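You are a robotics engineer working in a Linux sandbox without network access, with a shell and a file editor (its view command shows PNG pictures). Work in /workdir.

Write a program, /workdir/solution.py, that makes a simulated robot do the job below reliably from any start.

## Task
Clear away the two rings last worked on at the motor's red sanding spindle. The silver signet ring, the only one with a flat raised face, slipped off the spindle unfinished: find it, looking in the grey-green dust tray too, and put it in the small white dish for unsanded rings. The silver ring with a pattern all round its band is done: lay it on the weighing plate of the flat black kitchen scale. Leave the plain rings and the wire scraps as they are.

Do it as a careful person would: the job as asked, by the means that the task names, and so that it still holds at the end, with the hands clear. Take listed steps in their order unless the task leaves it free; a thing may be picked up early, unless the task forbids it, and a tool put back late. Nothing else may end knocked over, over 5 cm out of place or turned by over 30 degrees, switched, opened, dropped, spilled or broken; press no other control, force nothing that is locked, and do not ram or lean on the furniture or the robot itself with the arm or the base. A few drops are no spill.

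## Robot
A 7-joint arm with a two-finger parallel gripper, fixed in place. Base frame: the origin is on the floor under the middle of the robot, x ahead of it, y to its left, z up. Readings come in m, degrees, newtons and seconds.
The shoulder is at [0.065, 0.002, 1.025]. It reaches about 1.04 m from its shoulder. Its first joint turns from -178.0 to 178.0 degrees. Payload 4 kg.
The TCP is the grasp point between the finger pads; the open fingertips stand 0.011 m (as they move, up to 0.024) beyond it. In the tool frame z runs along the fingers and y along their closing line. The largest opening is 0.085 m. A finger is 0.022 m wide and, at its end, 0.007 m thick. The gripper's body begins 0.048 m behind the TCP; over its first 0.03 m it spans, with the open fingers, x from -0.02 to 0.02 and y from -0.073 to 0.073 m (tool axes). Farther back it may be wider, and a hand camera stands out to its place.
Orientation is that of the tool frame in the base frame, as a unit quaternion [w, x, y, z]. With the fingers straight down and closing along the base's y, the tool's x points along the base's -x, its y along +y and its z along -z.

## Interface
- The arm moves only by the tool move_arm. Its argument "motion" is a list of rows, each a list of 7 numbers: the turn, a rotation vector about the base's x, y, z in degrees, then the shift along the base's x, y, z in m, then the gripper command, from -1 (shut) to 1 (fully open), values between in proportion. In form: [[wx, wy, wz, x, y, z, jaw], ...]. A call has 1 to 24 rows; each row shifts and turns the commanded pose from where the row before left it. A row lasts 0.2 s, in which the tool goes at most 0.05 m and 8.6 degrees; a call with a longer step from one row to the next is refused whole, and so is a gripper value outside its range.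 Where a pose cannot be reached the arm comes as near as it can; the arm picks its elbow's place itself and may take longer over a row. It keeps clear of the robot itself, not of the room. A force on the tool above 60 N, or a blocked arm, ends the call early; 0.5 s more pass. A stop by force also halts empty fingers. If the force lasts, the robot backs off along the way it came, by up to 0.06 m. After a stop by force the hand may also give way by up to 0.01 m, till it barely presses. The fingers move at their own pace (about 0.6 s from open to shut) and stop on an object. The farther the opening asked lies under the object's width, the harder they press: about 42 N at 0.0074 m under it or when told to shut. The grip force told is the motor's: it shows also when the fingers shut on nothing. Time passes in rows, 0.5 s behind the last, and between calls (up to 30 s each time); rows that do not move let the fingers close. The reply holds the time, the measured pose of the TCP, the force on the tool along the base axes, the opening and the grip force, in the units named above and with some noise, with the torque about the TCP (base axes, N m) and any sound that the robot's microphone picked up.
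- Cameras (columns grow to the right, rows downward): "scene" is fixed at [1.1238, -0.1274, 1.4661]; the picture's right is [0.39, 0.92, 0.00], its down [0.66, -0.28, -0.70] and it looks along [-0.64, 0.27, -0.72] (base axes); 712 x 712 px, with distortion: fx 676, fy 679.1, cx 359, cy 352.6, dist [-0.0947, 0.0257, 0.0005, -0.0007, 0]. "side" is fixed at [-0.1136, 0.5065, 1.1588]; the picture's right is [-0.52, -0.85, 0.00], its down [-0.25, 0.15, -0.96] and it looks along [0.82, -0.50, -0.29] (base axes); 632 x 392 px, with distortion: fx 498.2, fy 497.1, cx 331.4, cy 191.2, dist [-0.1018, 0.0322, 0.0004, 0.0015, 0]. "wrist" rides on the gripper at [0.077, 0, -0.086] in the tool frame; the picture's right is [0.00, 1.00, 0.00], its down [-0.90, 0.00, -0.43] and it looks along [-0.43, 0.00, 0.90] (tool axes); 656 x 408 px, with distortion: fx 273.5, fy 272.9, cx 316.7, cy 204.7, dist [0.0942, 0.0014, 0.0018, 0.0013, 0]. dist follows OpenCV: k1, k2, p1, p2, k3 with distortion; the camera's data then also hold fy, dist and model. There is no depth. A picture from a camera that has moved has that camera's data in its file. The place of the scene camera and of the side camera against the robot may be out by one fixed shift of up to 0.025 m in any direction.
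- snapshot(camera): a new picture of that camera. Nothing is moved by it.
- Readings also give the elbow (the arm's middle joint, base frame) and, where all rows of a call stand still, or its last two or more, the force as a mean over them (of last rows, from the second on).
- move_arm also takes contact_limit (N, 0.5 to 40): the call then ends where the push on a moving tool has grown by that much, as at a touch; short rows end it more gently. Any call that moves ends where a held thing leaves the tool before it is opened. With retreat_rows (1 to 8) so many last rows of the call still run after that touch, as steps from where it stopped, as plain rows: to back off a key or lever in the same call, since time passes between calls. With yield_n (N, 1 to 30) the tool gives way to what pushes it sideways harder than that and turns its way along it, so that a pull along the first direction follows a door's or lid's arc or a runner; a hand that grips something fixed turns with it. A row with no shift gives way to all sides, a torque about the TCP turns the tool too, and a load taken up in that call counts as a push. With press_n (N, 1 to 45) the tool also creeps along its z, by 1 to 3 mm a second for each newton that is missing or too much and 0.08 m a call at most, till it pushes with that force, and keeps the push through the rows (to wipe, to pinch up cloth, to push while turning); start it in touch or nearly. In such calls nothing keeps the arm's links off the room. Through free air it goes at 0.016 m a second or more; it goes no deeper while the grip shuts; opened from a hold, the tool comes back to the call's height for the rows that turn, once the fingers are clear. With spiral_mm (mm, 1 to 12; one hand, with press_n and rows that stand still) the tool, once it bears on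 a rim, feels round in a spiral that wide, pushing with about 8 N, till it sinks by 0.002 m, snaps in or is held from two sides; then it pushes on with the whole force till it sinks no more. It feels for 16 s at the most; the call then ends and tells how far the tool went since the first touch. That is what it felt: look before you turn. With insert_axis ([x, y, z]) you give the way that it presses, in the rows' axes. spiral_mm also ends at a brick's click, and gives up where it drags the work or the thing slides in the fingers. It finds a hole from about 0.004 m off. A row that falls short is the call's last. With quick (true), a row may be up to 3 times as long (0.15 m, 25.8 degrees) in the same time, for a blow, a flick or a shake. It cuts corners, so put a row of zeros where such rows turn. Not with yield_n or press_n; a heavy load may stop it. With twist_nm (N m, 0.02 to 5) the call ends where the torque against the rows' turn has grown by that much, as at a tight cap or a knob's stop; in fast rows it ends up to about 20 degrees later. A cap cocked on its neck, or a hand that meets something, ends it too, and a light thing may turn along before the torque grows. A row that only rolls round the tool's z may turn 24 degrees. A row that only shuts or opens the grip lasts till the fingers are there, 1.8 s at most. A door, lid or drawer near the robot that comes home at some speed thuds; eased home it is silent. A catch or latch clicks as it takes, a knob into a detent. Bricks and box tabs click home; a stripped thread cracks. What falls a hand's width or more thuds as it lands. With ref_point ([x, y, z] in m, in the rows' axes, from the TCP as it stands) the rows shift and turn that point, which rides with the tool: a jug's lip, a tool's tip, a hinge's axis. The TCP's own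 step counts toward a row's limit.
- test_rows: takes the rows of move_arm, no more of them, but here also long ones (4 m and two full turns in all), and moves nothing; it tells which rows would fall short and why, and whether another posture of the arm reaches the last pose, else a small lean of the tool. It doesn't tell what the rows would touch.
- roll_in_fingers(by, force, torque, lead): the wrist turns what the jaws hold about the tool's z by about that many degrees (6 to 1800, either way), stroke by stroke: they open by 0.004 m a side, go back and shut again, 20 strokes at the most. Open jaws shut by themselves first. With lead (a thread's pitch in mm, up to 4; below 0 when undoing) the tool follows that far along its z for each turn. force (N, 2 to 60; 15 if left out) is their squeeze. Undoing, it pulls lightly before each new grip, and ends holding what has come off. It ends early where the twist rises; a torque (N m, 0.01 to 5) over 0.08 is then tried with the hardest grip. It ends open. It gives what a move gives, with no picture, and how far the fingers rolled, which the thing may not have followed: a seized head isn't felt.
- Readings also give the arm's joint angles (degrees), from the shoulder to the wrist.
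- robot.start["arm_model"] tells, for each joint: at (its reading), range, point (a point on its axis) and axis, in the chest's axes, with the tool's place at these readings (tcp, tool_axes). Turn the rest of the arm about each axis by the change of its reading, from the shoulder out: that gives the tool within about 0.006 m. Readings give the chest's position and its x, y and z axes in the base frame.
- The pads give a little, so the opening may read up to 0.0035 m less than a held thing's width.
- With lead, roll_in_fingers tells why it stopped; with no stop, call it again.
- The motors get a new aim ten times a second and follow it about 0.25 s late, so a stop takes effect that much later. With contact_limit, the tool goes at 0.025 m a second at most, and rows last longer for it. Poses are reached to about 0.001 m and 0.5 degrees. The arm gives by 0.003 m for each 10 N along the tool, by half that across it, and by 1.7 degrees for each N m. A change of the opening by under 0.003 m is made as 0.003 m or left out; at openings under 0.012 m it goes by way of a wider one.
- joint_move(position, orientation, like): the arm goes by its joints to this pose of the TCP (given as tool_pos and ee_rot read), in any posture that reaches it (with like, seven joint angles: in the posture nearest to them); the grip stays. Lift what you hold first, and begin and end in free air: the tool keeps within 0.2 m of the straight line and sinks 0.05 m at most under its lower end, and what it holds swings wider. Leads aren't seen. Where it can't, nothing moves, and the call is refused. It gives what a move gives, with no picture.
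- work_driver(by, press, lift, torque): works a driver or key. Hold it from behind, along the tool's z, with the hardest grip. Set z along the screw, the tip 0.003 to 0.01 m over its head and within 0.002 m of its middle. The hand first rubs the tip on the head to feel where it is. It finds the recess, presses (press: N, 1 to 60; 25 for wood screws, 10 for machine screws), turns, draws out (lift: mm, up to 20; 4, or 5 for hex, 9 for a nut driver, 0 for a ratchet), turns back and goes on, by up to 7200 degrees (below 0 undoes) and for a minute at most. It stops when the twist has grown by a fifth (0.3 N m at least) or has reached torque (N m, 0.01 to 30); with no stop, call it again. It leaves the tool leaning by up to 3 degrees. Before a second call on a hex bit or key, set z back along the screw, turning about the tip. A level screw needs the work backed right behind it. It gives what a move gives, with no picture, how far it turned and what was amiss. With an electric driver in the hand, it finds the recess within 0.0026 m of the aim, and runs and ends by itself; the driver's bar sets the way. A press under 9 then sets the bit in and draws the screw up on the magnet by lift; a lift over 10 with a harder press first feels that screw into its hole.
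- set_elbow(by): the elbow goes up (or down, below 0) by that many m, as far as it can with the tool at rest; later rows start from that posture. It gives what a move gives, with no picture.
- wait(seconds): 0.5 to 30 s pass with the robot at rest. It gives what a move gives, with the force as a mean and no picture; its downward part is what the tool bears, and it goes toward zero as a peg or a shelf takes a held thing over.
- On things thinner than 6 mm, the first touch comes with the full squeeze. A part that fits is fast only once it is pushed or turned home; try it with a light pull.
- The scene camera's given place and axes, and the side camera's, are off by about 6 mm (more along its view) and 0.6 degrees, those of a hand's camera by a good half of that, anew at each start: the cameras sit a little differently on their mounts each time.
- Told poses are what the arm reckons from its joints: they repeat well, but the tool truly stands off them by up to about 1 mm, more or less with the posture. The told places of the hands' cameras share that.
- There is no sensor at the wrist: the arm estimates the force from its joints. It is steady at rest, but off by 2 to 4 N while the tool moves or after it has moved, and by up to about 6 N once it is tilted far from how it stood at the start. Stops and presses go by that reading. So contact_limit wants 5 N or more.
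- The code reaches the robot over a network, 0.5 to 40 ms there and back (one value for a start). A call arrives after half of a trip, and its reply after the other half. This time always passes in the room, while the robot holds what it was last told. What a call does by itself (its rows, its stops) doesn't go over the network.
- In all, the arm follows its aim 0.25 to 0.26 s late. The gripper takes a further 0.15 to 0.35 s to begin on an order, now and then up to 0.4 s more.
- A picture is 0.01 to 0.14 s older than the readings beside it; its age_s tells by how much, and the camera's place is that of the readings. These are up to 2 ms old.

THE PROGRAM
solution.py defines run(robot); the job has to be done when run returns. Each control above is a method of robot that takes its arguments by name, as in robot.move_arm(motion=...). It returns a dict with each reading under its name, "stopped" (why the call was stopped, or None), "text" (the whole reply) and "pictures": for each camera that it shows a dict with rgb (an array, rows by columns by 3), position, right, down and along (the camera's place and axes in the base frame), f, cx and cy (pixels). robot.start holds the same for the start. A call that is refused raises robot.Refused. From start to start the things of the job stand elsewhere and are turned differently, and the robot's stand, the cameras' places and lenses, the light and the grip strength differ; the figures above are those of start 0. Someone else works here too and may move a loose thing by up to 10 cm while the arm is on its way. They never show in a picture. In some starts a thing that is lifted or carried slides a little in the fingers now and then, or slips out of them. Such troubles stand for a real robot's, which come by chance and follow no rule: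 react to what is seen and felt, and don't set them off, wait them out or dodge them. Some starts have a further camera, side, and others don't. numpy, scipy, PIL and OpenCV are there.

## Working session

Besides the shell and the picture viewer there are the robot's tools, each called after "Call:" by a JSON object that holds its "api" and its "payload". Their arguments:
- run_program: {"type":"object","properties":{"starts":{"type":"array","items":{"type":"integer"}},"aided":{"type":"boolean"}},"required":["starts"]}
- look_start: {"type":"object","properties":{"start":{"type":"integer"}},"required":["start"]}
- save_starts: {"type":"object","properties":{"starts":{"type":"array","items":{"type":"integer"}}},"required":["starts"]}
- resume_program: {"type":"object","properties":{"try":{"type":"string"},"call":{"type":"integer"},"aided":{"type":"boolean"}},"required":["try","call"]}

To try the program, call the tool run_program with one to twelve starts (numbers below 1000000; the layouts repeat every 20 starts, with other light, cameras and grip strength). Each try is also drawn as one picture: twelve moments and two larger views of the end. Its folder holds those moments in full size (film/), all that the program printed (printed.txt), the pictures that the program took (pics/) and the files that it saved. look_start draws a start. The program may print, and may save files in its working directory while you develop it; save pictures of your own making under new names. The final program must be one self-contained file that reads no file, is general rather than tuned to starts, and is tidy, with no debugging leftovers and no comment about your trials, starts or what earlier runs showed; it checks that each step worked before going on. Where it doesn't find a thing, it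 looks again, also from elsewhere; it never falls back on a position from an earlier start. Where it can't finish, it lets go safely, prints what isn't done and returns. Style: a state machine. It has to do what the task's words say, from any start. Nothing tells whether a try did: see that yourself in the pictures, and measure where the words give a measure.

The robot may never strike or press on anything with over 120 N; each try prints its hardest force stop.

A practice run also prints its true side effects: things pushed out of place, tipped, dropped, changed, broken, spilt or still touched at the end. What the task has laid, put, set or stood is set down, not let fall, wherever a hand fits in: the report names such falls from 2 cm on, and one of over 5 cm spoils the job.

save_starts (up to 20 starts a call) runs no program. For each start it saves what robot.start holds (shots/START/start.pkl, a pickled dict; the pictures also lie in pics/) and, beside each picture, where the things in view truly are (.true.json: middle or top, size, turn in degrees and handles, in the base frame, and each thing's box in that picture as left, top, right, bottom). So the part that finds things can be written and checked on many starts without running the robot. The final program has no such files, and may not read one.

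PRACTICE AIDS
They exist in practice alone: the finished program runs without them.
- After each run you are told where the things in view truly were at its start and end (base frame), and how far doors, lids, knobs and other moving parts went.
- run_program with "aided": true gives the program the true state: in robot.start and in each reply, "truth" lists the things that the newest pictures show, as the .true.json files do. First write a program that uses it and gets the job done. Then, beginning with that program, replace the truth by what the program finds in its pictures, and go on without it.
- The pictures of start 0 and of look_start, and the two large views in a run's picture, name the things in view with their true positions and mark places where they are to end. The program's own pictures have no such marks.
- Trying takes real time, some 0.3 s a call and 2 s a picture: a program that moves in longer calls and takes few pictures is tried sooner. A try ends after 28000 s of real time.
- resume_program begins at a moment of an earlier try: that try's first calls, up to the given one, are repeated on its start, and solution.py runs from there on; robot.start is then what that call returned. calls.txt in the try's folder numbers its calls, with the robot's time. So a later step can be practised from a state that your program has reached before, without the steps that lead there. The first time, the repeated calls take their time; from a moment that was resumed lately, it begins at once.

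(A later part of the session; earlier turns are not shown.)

Call:
{"api": "run_program", "payload": {"starts": [41834,42955,44076,45197,46318,47439], "aided": false}}

```text
start 41834: the program ran to its end; ended at 241 s after 121 calls; force stops 0; side effects: none; picture: runs/025_start41834/film.png
truly, at the start (base frame, m): large polished silver signet ring middle [0.589, 0.42, 0.77], turned -90.0 degrees; casting dish middle [0.801, 0.106, 0.769], turned 105.0 degrees; large patterned polished silver ring middle [0.52, 0.3, 0.767], turned -90.0 degrees; kitchen scale pan top [0.558, -0.061, 0.778], turned -94.0 degrees; paint brush middle [0.515, 0.105, 0.768], turned 6.0 degrees; mid-size wide plain polished silver ring middle [0.505, 0.259, 0.772], turned -167.0 degrees; mid-size wide plain polished silver ring middle [0.506, 0.247, 0.766], turned 147.0 degrees; mid-size wide plain cast silver ring middle [0.532, 0.237, 0.765], turned -90.0 degrees; small narrow plain cast silver ring middle [0.553, 0.296, 0.765], turned -90.0 degrees; kitchen scale middle [0.54, -0.06, 0.769], turned -94.0 degrees; small narrow plain cast silver ring middle [0.452, 0.392, 0.764], turned -90.0 degrees; kitchen scale tare button middle [0.45, -0.109, 0.779], slid to -0.0 (shut 0.0, open 0.002); sanding spindle middle [0.511, 0.468, 0.845], turned to 0.0 degrees (shut 0.0, open 360.0); brown wire scrap middle [0.495, 0.407, 0.765], turned -90.0 degrees; upper newspaper sheet middle [0.59, 0.368, 0.761], its own corners [[0.394, 0.535, 0.761], [0.402, 0.191, 0.765], [0.787, 0.2, 0.764], [0.778, 0.545, 0.766]], 100% lying open; lower newspaper sheet middle [0.592, 0.39, 0.76], its own corners [[0.395, 0.541, 0.76], [0.42, 0.212, 0.76], [0.789, 0.239, 0.761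], [0.764, 0.568, 0.761]], 100% lying open
truly, at the end (base frame, m): large polished silver signet ring middle [0.789, 0.101, 0.77], turned -98.0 degrees; casting dish middle [0.801, 0.106, 0.769], turned 105.0 degrees; large patterned polished silver ring middle [0.558, -0.063, 0.785], turned -43.0 degrees; kitchen scale pan top [0.558, -0.061, 0.778], turned -94.0 degrees; mid-size wide plain polished silver ring middle [0.505, 0.259, 0.772], turned -167.0 degrees; mid-size wide plain polished silver ring middle [0.506, 0.247, 0.766], turned 147.0 degrees; mid-size wide plain cast silver ring middle [0.532, 0.237, 0.765], turned -90.0 degrees; small narrow plain cast silver ring middle [0.553, 0.296, 0.765], turned -90.0 degrees; paint brush middle [0.515, 0.105, 0.768], turned 6.0 degrees; sanding spindle middle [0.511, 0.468, 0.845], turned to 0.0 degrees (shut 0.0, open 360.0); brown wire scrap middle [0.593, 0.309, 0.762], turned -90.0 degrees; small narrow plain cast silver ring middle [0.452, 0.392, 0.764], turned -90.0 degrees; brown wire scrap middle [0.495, 0.407, 0.765], turned -90.0 degrees; upper newspaper sheet middle [0.59, 0.368, 0.761], its own corners [[0.394, 0.535, 0.761], [0.402, 0.191, 0.765], [0.787, 0.2, 0.764], [0.778, 0.545, 0.766]], 100% lying open; lower newspaper sheet middle [0.592, 0.39, 0.76], its own corners [[0.395, 0.541, 0.76], [0.42, 0.212, 0.76], [0.788, 0.239, 0.761], [0.764, 0.568, 0.761]], 100% lying open; red polishing mop middle [0.685, 0.294, 0.769], turned -90.0 degrees
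truly, parts that move: kitchen scale tare button slides from 0 (shut) to 2 (open) mm: -0 at the start, -0 to -0 on the way, -0 at the end; sanding spindle turns from 0 (shut) to 360 (open) degrees: 0 at the start, 0 to 0 on the way, 0 at the end; table drawer slides from 0 (shut) to 330 (open) mm: 92 at the start, 92 to 92 on the way, 92 at the end
done: the signet ring to the white dish
done: the patterned ring to the kitchen scale

start 42955: the program ran to its end; ended at 238 s after 121 calls; force stops 0; side effects: none; picture: runs/025_start42955/film.png
truly, at the start (base frame, m): large polished silver signet ring middle [0.489, 0.42, 0.77], turned -90.0 degrees; casting dish middle [0.687, 0.097, 0.769], turned -160.0 degrees; large patterned polished silver ring middle [0.385, 0.303, 0.767], turned -30.0 degrees; kitchen scale pan top [0.458, -0.061, 0.778], turned -94.0 degrees; kitchen scale tare button middle [0.35, -0.109, 0.779], slid to -0.0 (shut 0.0, open 0.002); kitchen scale middle [0.44, -0.06, 0.769], turned -94.0 degrees; dish for sanded rings middle [0.665, -0.065, 0.769], turned -95.0 degrees; paint brush middle [0.415, 0.105, 0.768], turned 6.0 degrees
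truly, at the end (base frame, m): large polished silver signet ring middle [0.695, 0.085, 0.77], turned -4.0 degrees; casting dish middle [0.688, 0.097, 0.769], turned -160.0 degrees; large patterned polished silver ring middle [0.457, -0.063, 0.785], turned -96.0 degrees; kitchen scale pan top [0.458, -0.061, 0.778], turned -94.0 degrees; mid-size wide plain cast silver ring middle [0.432, 0.237, 0.765], turned -90.0 degrees; mid-size wide plain polished silver ring middle [0.405, 0.259, 0.772], turned -167.0 degrees; mid-size wide plain polished silver ring middle [0.406, 0.247, 0.766], turned 147.0 degrees; small narrow plain cast silver ring middle [0.453, 0.296, 0.765], turned -90.0 degrees; brown wire scrap middle [0.493, 0.309, 0.762], turned -90.0 degrees; paint brush middle [0.415, 0.105, 0.768], turned 6.0 degrees; red polishing mop middle [0.585, 0.294, 0.769], turned -90.0 degrees; sanding spindle middle [0.411, 0.468, 0.845], turned to 0.0 degrees (shut 0.0, open 360.0); upper newspaper sheet middle [0.49, 0.368, 0.761], its own corners [[0.294, 0.535, 0.761], [0.302, 0.191, 0.765], [0.687, 0.2, 0.764], [0.678, 0.545, 0.766]], 100% lying open; lower newspaper sheet middle [0.492, 0.39, 0.76], its own corners [[0.295, 0.541, 0.76], [0.32, 0.212, 0.76], [0.689, 0.239, 0.761], [0.664, 0.568, 0.761]], 100% lying open; dust tray middle [0.479, 0.429, 0.783], turned -87.0 degrees; large wide plain cast silver ring middle [0.652, 0.1, 0.769], turned -147.0 degrees
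truly, parts that move: kitchen scale tare button slides from 0 (shut) to 2 (open) mm: -0 at the start, -0 to -0 on the way, -0 at the end; sanding spindle turns from 0 (shut) to 360 (open) degrees: 0 at the start, 0 to 0 on the way, 0 at the end
done: the signet ring to the white dish
done: the patterned ring to the kitchen scale

start 44076: the program ran to its end; ended at 241 s after 121 calls; force stops 0; side effects: none; picture: runs/025_start44076/film.png
truly, at the start (base frame, m): large polished silver signet ring middle [0.539, 0.42, 0.77], turned -90.0 degrees; casting dish middle [0.757, 0.084, 0.769], turned 14.0 degrees; large patterned polished silver ring middle [0.47, 0.3, 0.767], turned -90.0 degrees; kitchen scale pan top [0.508, -0.061, 0.778], turned -94.0 degrees; sanding spindle middle [0.461, 0.468, 0.845], turned to 0.0 degrees (shut 0.0, open 360.0); small narrow plain cast silver ring middle [0.402, 0.392, 0.764], turned -90.0 degrees; mid-size wide plain polished silver ring middle [0.455, 0.259, 0.772], turned -167.0 degrees; mid-size wide plain polished silver ring middle [0.456, 0.247, 0.766], turned 147.0 degrees; mid-size wide plain cast silver ring middle [0.482, 0.237, 0.765], turned -90.0 degrees; small narrow plain cast silver ring middle [0.503, 0.296, 0.765], turned -90.0 degrees; dust tray middle [0.529, 0.429, 0.783], turned -87.0 degrees; upper newspaper sheet middle [0.54, 0.368, 0.761], its own corners [[0.343, 0.535, 0.761], [0.352, 0.191, 0.765], [0.737, 0.2, 0.764], [0.728, 0.545, 0.766]], 100% lying open; lower newspaper sheet middle [0.542, 0.39, 0.76], its own corners [[0.345, 0.541, 0.76], [0.369, 0.212, 0.76], [0.738, 0.239, 0.761], [0.714, 0.569, 0.761]], 100% lying open; wire scrap middle [0.505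, 0.478, 0.765], turned -90.0 degrees; paint brush middle [0.465, 0.105, 0.768], turned 6.0 degrees; red polishing mop middle [0.635, 0.294, 0.769], turned -90.0 degrees
truly, at the end (base frame, m): large polished silver signet ring middle [0.753, 0.096, 0.77], turned -12.0 degrees; casting dish middle [0.758, 0.084, 0.769], turned 14.0 degrees; large patterned polished silver ring middle [0.508, -0.062, 0.785], turned -124.0 degrees; kitchen scale pan top [0.508, -0.061, 0.778], turned -94.0 degrees; mid-size wide plain polished silver ring middle [0.455, 0.259, 0.772], turned -167.0 degrees; mid-size wide plain cast silver ring middle [0.482, 0.237, 0.765], turned -90.0 degrees; mid-size wide plain polished silver ring middle [0.456, 0.247, 0.766], turned 147.0 degrees; small narrow plain cast silver ring middle [0.503, 0.296, 0.765], turned -90.0 degrees; paint brush middle [0.465, 0.105, 0.768], turned 6.0 degrees; sanding spindle middle [0.461, 0.468, 0.845], turned to 0.0 degrees (shut 0.0, open 360.0); red polishing mop middle [0.635, 0.294, 0.769], turned -90.0 degrees; upper newspaper sheet middle [0.54, 0.368, 0.761], its own corners [[0.343, 0.535, 0.761], [0.352, 0.191, 0.765], [0.737, 0.2, 0.764], [0.728, 0.545, 0.766]], 100% lying open; lower newspaper sheet middle [0.542, 0.39, 0.76], its own corners [[0.345, 0.541, 0.76], [0.369, 0.212, 0.76], [0.738, 0.239, 0.761], [0.714, 0.569, 0.761]], 100% lying open; small narrow plain cast silver ring middle [0.402, 0.392, 0.764], turned -90.0 degrees; dust tray middle [0.528, 0.429, 0.783], turned -87.0 degrees; wire scrap middle [0.505, 0.478, 0.765], turned -90.0 degrees
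truly, parts that move: sanding spindle turns from 0 (shut) to 360 (open) degrees: 0 at the start, 0 to 0 on the way, 0 at the end; kitchen scale tare button slides from 0 (shut) to 2 (open) mm: -0 at the start, -0 to -0 on the way, -0 at the end; table drawer slides from 0 (shut) to 330 (open) mm: 92 at the start, 92 to 92 on the way, 92 at the end
done: the signet ring to the white dish
done: the patterned ring to the kitchen scale

start 45197: the program ran to its end; ended at 235 s after 121 calls; force stops 0; side effects: none; picture: runs/025_start45197/film.png
truly, at the start (base frame, m): large polished silver signet ring middle [0.489, 0.37, 0.77], turned -90.0 degrees; casting dish middle [0.666, 0.064, 0.769], turned 15.0 degrees; large patterned polished silver ring middle [0.418, 0.258, 0.767], turned 49.0 degrees; kitchen scale pan top [0.458, -0.111, 0.778], turned -94.0 degrees; paint brush middle [0.415, 0.055, 0.768], turned 6.0 degrees; mid-size wide plain cast silver ring middle [0.432, 0.187, 0.765], turned -90.0 degrees; mid-size wide plain polished silver ring middle [0.406, 0.196, 0.766], turned 146.0 degrees; mid-size wide plain polished silver ring middle [0.405, 0.209, 0.772], turned -167.0 degrees; kitchen scale middle [0.44, -0.11, 0.769], turned -94.0 degrees; small narrow plain cast silver ring middle [0.638, 0.039, 0.768], turned -106.0 degrees; small narrow plain cast silver ring middle [0.453, 0.246, 0.765], turned -90.0 degrees; brown wire scrap middle [0.493, 0.259, 0.762], turned -90.0 degrees; red polishing mop middle [0.585, 0.244, 0.769], turned -90.0 degrees; kitchen scale tare button middle [0.35, -0.159, 0.779], slid to -0.0 (shut 0.0, open 0.002); large wide plain cast silver ring middle [0.701, 0.058, 0.769],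 turned 28.0 degrees; upper newspaper sheet middle [0.49, 0.318, 0.761], its own corners [[0.293, 0.485, 0.761], [0.302, 0.141, 0.765], [0.687, 0.15, 0.764], [0.678, 0.495, 0.766]], 100% lying open
truly, at the end (base frame, m): large polished silver signet ring middle [0.662, 0.076, 0.77], turned -11.0 degrees; casting dish middle [0.666, 0.064, 0.769], turned 15.0 degrees; large patterned polished silver ring middle [0.461, -0.115, 0.785], turned 53.0 degrees; kitchen scale pan top [0.458, -0.111, 0.778], turned -94.0 degrees; sanding spindle middle [0.411, 0.418, 0.845], turned to 0.0 degrees (shut 0.0, open 360.0); mid-size wide plain polished silver ring middle [0.405, 0.209, 0.772], turned -167.0 degrees; small narrow plain cast silver ring middle [0.453, 0.246, 0.765], turned -90.0 degrees; mid-size wide plain cast silver ring middle [0.432, 0.187, 0.765], turned -90.0 degrees; brown wire scrap middle [0.493, 0.259, 0.762], turned -90.0 degrees; mid-size wide plain polished silver ring middle [0.406, 0.196, 0.766], turned 146.0 degrees; red polishing mop middle [0.585, 0.244, 0.769], turned -90.0 degrees; upper newspaper sheet middle [0.49, 0.318, 0.761], its own corners [[0.293, 0.485, 0.761], [0.302, 0.141, 0.765], [0.687, 0.15, 0.764], [0.678, 0.495, 0.766]], 100% lying open; lower newspaper sheet middle [0.492, 0.34, 0.76], its own corners [[0.295, 0.491, 0.76], [0.32, 0.162, 0.76], [0.688, 0.189, 0.761], [0.664, 0.518, 0.761]], 100% lying open; dust tray middle [0.479, 0.379, 0.783], turned -87.0 degrees; brown wire scrap middle [0.395, 0.357, 0.765], turned -90.0 degrees; paint brush middle [0.415, 0.055, 0.768], turned 6.0 degrees
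truly, parts that move: kitchen scale tare button slides from 0 (shut) to 2 (open) mm: -0 at the start, -0 to -0 on the way, -0 at the end; sanding spindle turns from 0 (shut) to 360 (open) degrees: 0 at the start, 0 to 0 on the way, 0 at the end
done: the signet ring to the white dish
done: the patterned ring to the kitchen scale

start 46318: the program ran to its end; ended at 244 s after 122 calls; force stops 0; side effects: none; picture: runs/025_start46318/film.png
truly, at the start (base frame, m): large polished silver signet ring middle [0.589, 0.42, 0.77], turned -90.0 degrees; casting dish middle [0.788, 0.086, 0.769], turned -174.0 degrees; large patterned polished silver ring middle [0.52, 0.3, 0.767], turned -90.0 degrees; kitchen scale pan top [0.558, -0.061, 0.778], turned -94.0 degrees; mid-size wide plain polished silver ring middle [0.505, 0.259, 0.772], turned -167.0 degrees; mid-size wide plain polished silver ring middle [0.506, 0.247, 0.766], turned 147.0 degrees; mid-size wide plain cast silver ring middle [0.532, 0.237, 0.765], turned -90.0 degrees; small narrow plain cast silver ring middle [0.553, 0.296, 0.765], turned -90.0 degrees; sanding spindle middle [0.511, 0.468, 0.845], turned to 0.0 degrees (shut 0.0, open 360.0); small narrow plain cast silver ring middle [0.452, 0.392, 0.764], turned -90.0 degrees; brown wire scrap middle [0.593, 0.309, 0.762], turned -90.0 degrees; brown wire scrap middle [0.495, 0.407, 0.765], turned -90.0 degrees; upper newspaper sheet middle [0.59, 0.368, 0.761], its own corners [[0.394, 0.535, 0.761], [0.402, 0.191, 0.765], [0.787, 0.2, 0.764], [0.778, 0.545, 0.766]], 100% lying open; paint brush middle [0.515, 0.105, 0.768], turned 6.0 degrees; lower newspaper sheet middle [0.592, 0.39, 0.76], its own corners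 [[0.395, 0.541, 0.76], [0.42, 0.212, 0.76], [0.789, 0.239, 0.761], [0.764, 0.568, 0.761]], 100% lying open; dust tray middle [0.579, 0.429, 0.783], turned -87.0 degrees
truly, at the end (base frame, m): large polished silver signet ring middle [0.788, 0.08, 0.77], turned -115.0 degrees; casting dish middle [0.788, 0.086, 0.769], turned -174.0 degrees; large patterned polished silver ring middle [0.559, -0.063, 0.785], turned -46.0 degrees; kitchen scale pan top [0.558, -0.061, 0.778], turned -94.0 degrees; mid-size wide plain polished silver ring middle [0.505, 0.259, 0.772], turned -167.0 degrees; mid-size wide plain polished silver ring middle [0.506, 0.246, 0.766], turned 147.0 degrees; mid-size wide plain cast silver ring middle [0.532, 0.237, 0.765], turned -90.0 degrees; small narrow plain cast silver ring middle [0.553, 0.296, 0.765], turned -90.0 degrees; paint brush middle [0.515, 0.105, 0.768], turned 6.0 degrees; sanding spindle middle [0.511, 0.468, 0.845], turned to 0.0 degrees (shut 0.0, open 360.0); brown wire scrap middle [0.593, 0.309, 0.762], turned -90.0 degrees; small narrow plain cast silver ring middle [0.452, 0.392, 0.764], turned -90.0 degrees; brown wire scrap middle [0.495, 0.407, 0.765], turned -90.0 degrees; upper newspaper sheet middle [0.59, 0.368, 0.761], its own corners [[0.394, 0.535, 0.761], [0.402, 0.191, 0.765], [0.787, 0.2, 0.764], [0.778, 0.545, 0.766]], 100% lying open; lower newspaper sheet middle [0.592, 0.39, 0.76], its own corners [[0.395, 0.541, 0.76], [0.42, 0.212, 0.76], [0.789, 0.239, 0.761], [0.764, 0.568, 0.761]], 100% lying open; red polishing mop middle [0.685, 0.294, 0.769], turned -90.0 degrees
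truly, parts that move: sanding spindle turns from 0 (shut) to 360 (open) degrees: 0 at the start, 0 to 0 on the way, 0 at the end; kitchen scale tare button slides from 0 (shut) to 2 (open) mm: -0 at the start, -0 to -0 on the way, -0 at the end
done: the signet ring to the white dish
done: the patterned ring to the kitchen scale

start 47439: the program ran to its end; ended at 236 s after 121 calls; force stops 0; side effects: none; picture: runs/025_start47439/film.png
truly, at the start (base frame, m): large polished silver signet ring middle [0.539, 0.32, 0.77], turned -90.0 degrees; casting dish middle [0.704, 0.022, 0.769], turned -2.0 degrees; large patterned polished silver ring middle [0.435, 0.212, 0.767], turned 121.0 degrees; kitchen scale pan top [0.508, -0.161, 0.778], turned -94.0 degrees; sanding spindle middle [0.461, 0.368, 0.845], turned to 0.0 degrees (shut 0.0, open 360.0); small narrow plain cast silver ring middle [0.402, 0.292, 0.764], turned -90.0 degrees; wire scrap middle [0.45, 0.348, 0.765], turned -90.0 degrees; wire scrap middle [0.448, 0.385, 0.765], turned -90.0 degrees; brown wire scrap middle [0.445, 0.307, 0.765], turned -90.0 degrees; wire scrap middle [0.505, 0.378, 0.765], turned -90.0 degrees; dust tray middle [0.529, 0.329, 0.783], turned -87.0 degrees; lock bolt middle [0.277, 0.496, 0.721], slid to -0.0 (shut 0.0, open 0.014); mid-size wide plain polished silver ring middle [0.455, 0.159, 0.772], turned -167.0 degrees; drawer key middle [0.246, 0.496, 0.708], turned to -0.0 degrees (shut 0.0, open 90.0); mid-size wide plain polished silver ring middle [0.456, 0.146, 0.766], turned 147.0 degrees; lower newspaper sheet middle [0.542, 0.29, 0.76], its own corners [[0.345, 0.441, 0.76], [0.37, 0.112, 0.76], [0.738, 0.139, 0.761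], [0.714, 0.468, 0.761]], 100% lying open
truly, at the end (base frame, m): large polished silver signet ring middle [0.706, 0.034, 0.77], turned -23.0 degrees; casting dish middle [0.705, 0.022, 0.769], turned -2.0 degrees; large patterned polished silver ring middle [0.506, -0.162, 0.785], turned 119.0 degrees; kitchen scale pan top [0.508, -0.161, 0.778], turned -94.0 degrees; sanding spindle middle [0.461, 0.368, 0.845], turned to 0.0 degrees (shut 0.0, open 360.0); mid-size wide plain polished silver ring middle [0.455, 0.159, 0.772], turned -167.0 degrees; small narrow plain cast silver ring middle [0.503, 0.196, 0.765], turned -90.0 degrees; mid-size wide plain polished silver ring middle [0.456, 0.146, 0.766], turned 147.0 degrees; brown wire scrap middle [0.543, 0.209, 0.762], turned -90.0 degrees; mid-size wide plain cast silver ring middle [0.482, 0.137, 0.765], turned -90.0 degrees; brown wire scrap middle [0.445, 0.307, 0.765], turned -90.0 degrees; upper newspaper sheet middle [0.54, 0.268, 0.761], its own corners [[0.343, 0.435, 0.761], [0.352, 0.091, 0.765], [0.737, 0.1, 0.764], [0.728, 0.445, 0.766]], 100% lying open; dust tray middle [0.529, 0.329, 0.783], turned -87.0 degrees; small narrow plain cast silver ring middle [0.402, 0.292, 0.764], turned -90.0 degrees; lower newspaper sheet middle [0.542, 0.29, 0.76], its own corners [[0.345, 0.441, 0.76], [0.37, 0.112, 0.76], [0.738, 0.139, 0.761], [0.714, 0.468, 0.761]], 100% lying open; wire scrap middle [0.45, 0.348, 0.765], turned -90.0 degrees
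truly, parts that move: sanding spindle turns from 0 (shut) to 360 (open) degrees: 0 at the start, 0 to 0 on the way, 0 at the end; lock bolt slides from 0 (shut) to 14 (open) mm: -0 at the start, -0 to -0 on the way, -0 at the end; drawer key turns from 0 (shut) to 90 (open) degrees: -0 at the start, -0 to -0 on the way, -0 at the end; kitchen scale tare button slides from 0 (shut) to 2 (open) mm: -0 at the start, -0 to -0 on the way, -0 at the end
done: the signet ring to the white dish
done: the patterned ring to the kitchen scale
```

View /workdir/runs/024_start33450/film.png

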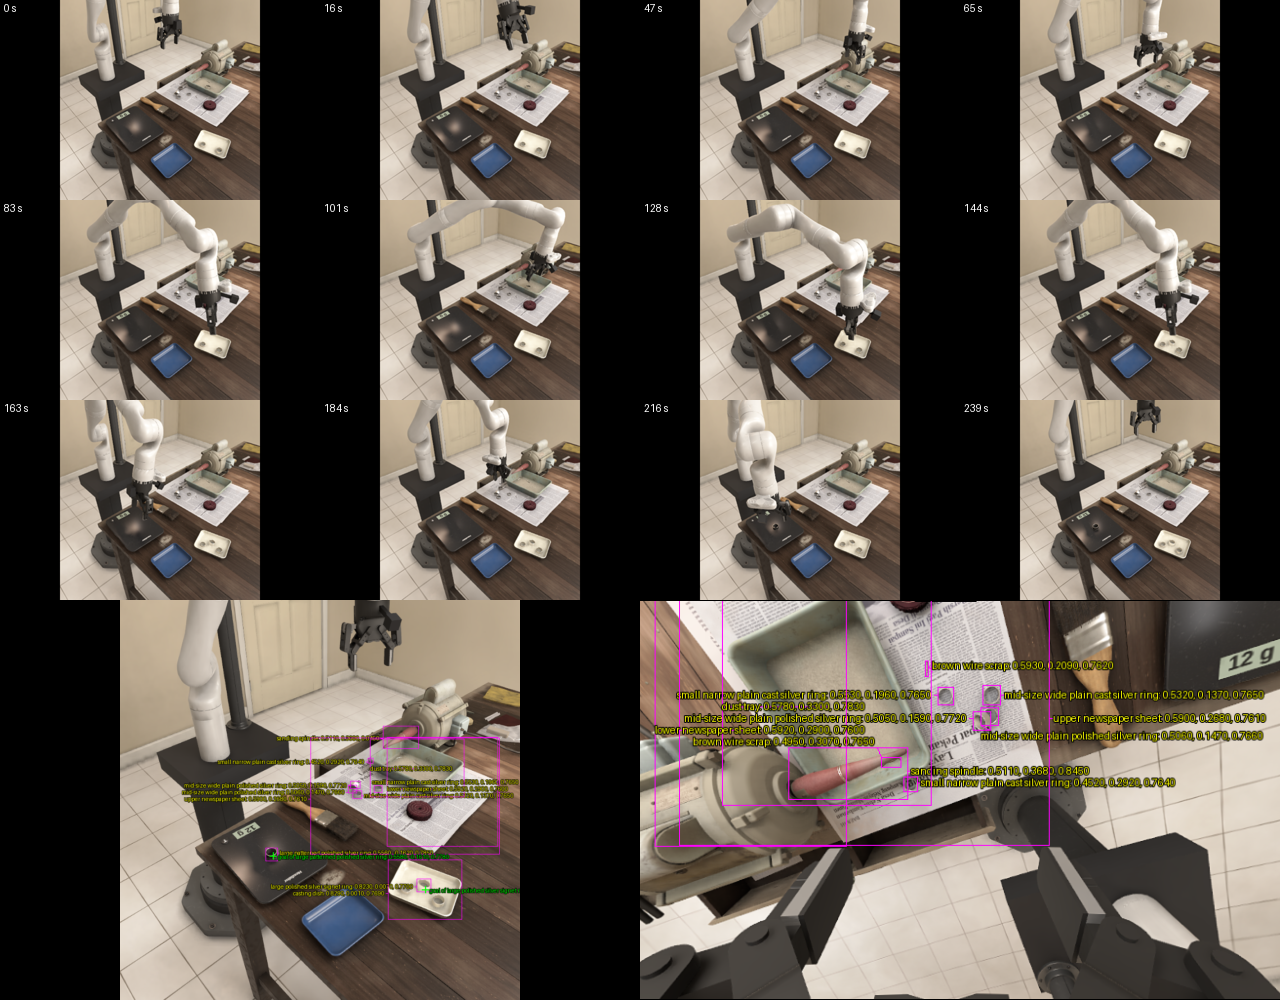

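```bash
cd /workdir && md5sum solution.py runs/02[45]_*/solution.py | cut -d' ' -f1 | sort | uniq -c; cat runs/02[45]_*/printed.txt | sed 's/scale/scale\n/' | grep . | sort | uniq -c
```

```text
     13 b698ff705e1ed31b4edea90aa1cadadb
     12 done: the patterned ring to the kitchen scale
     12 done: the signet ring to the white dish
```

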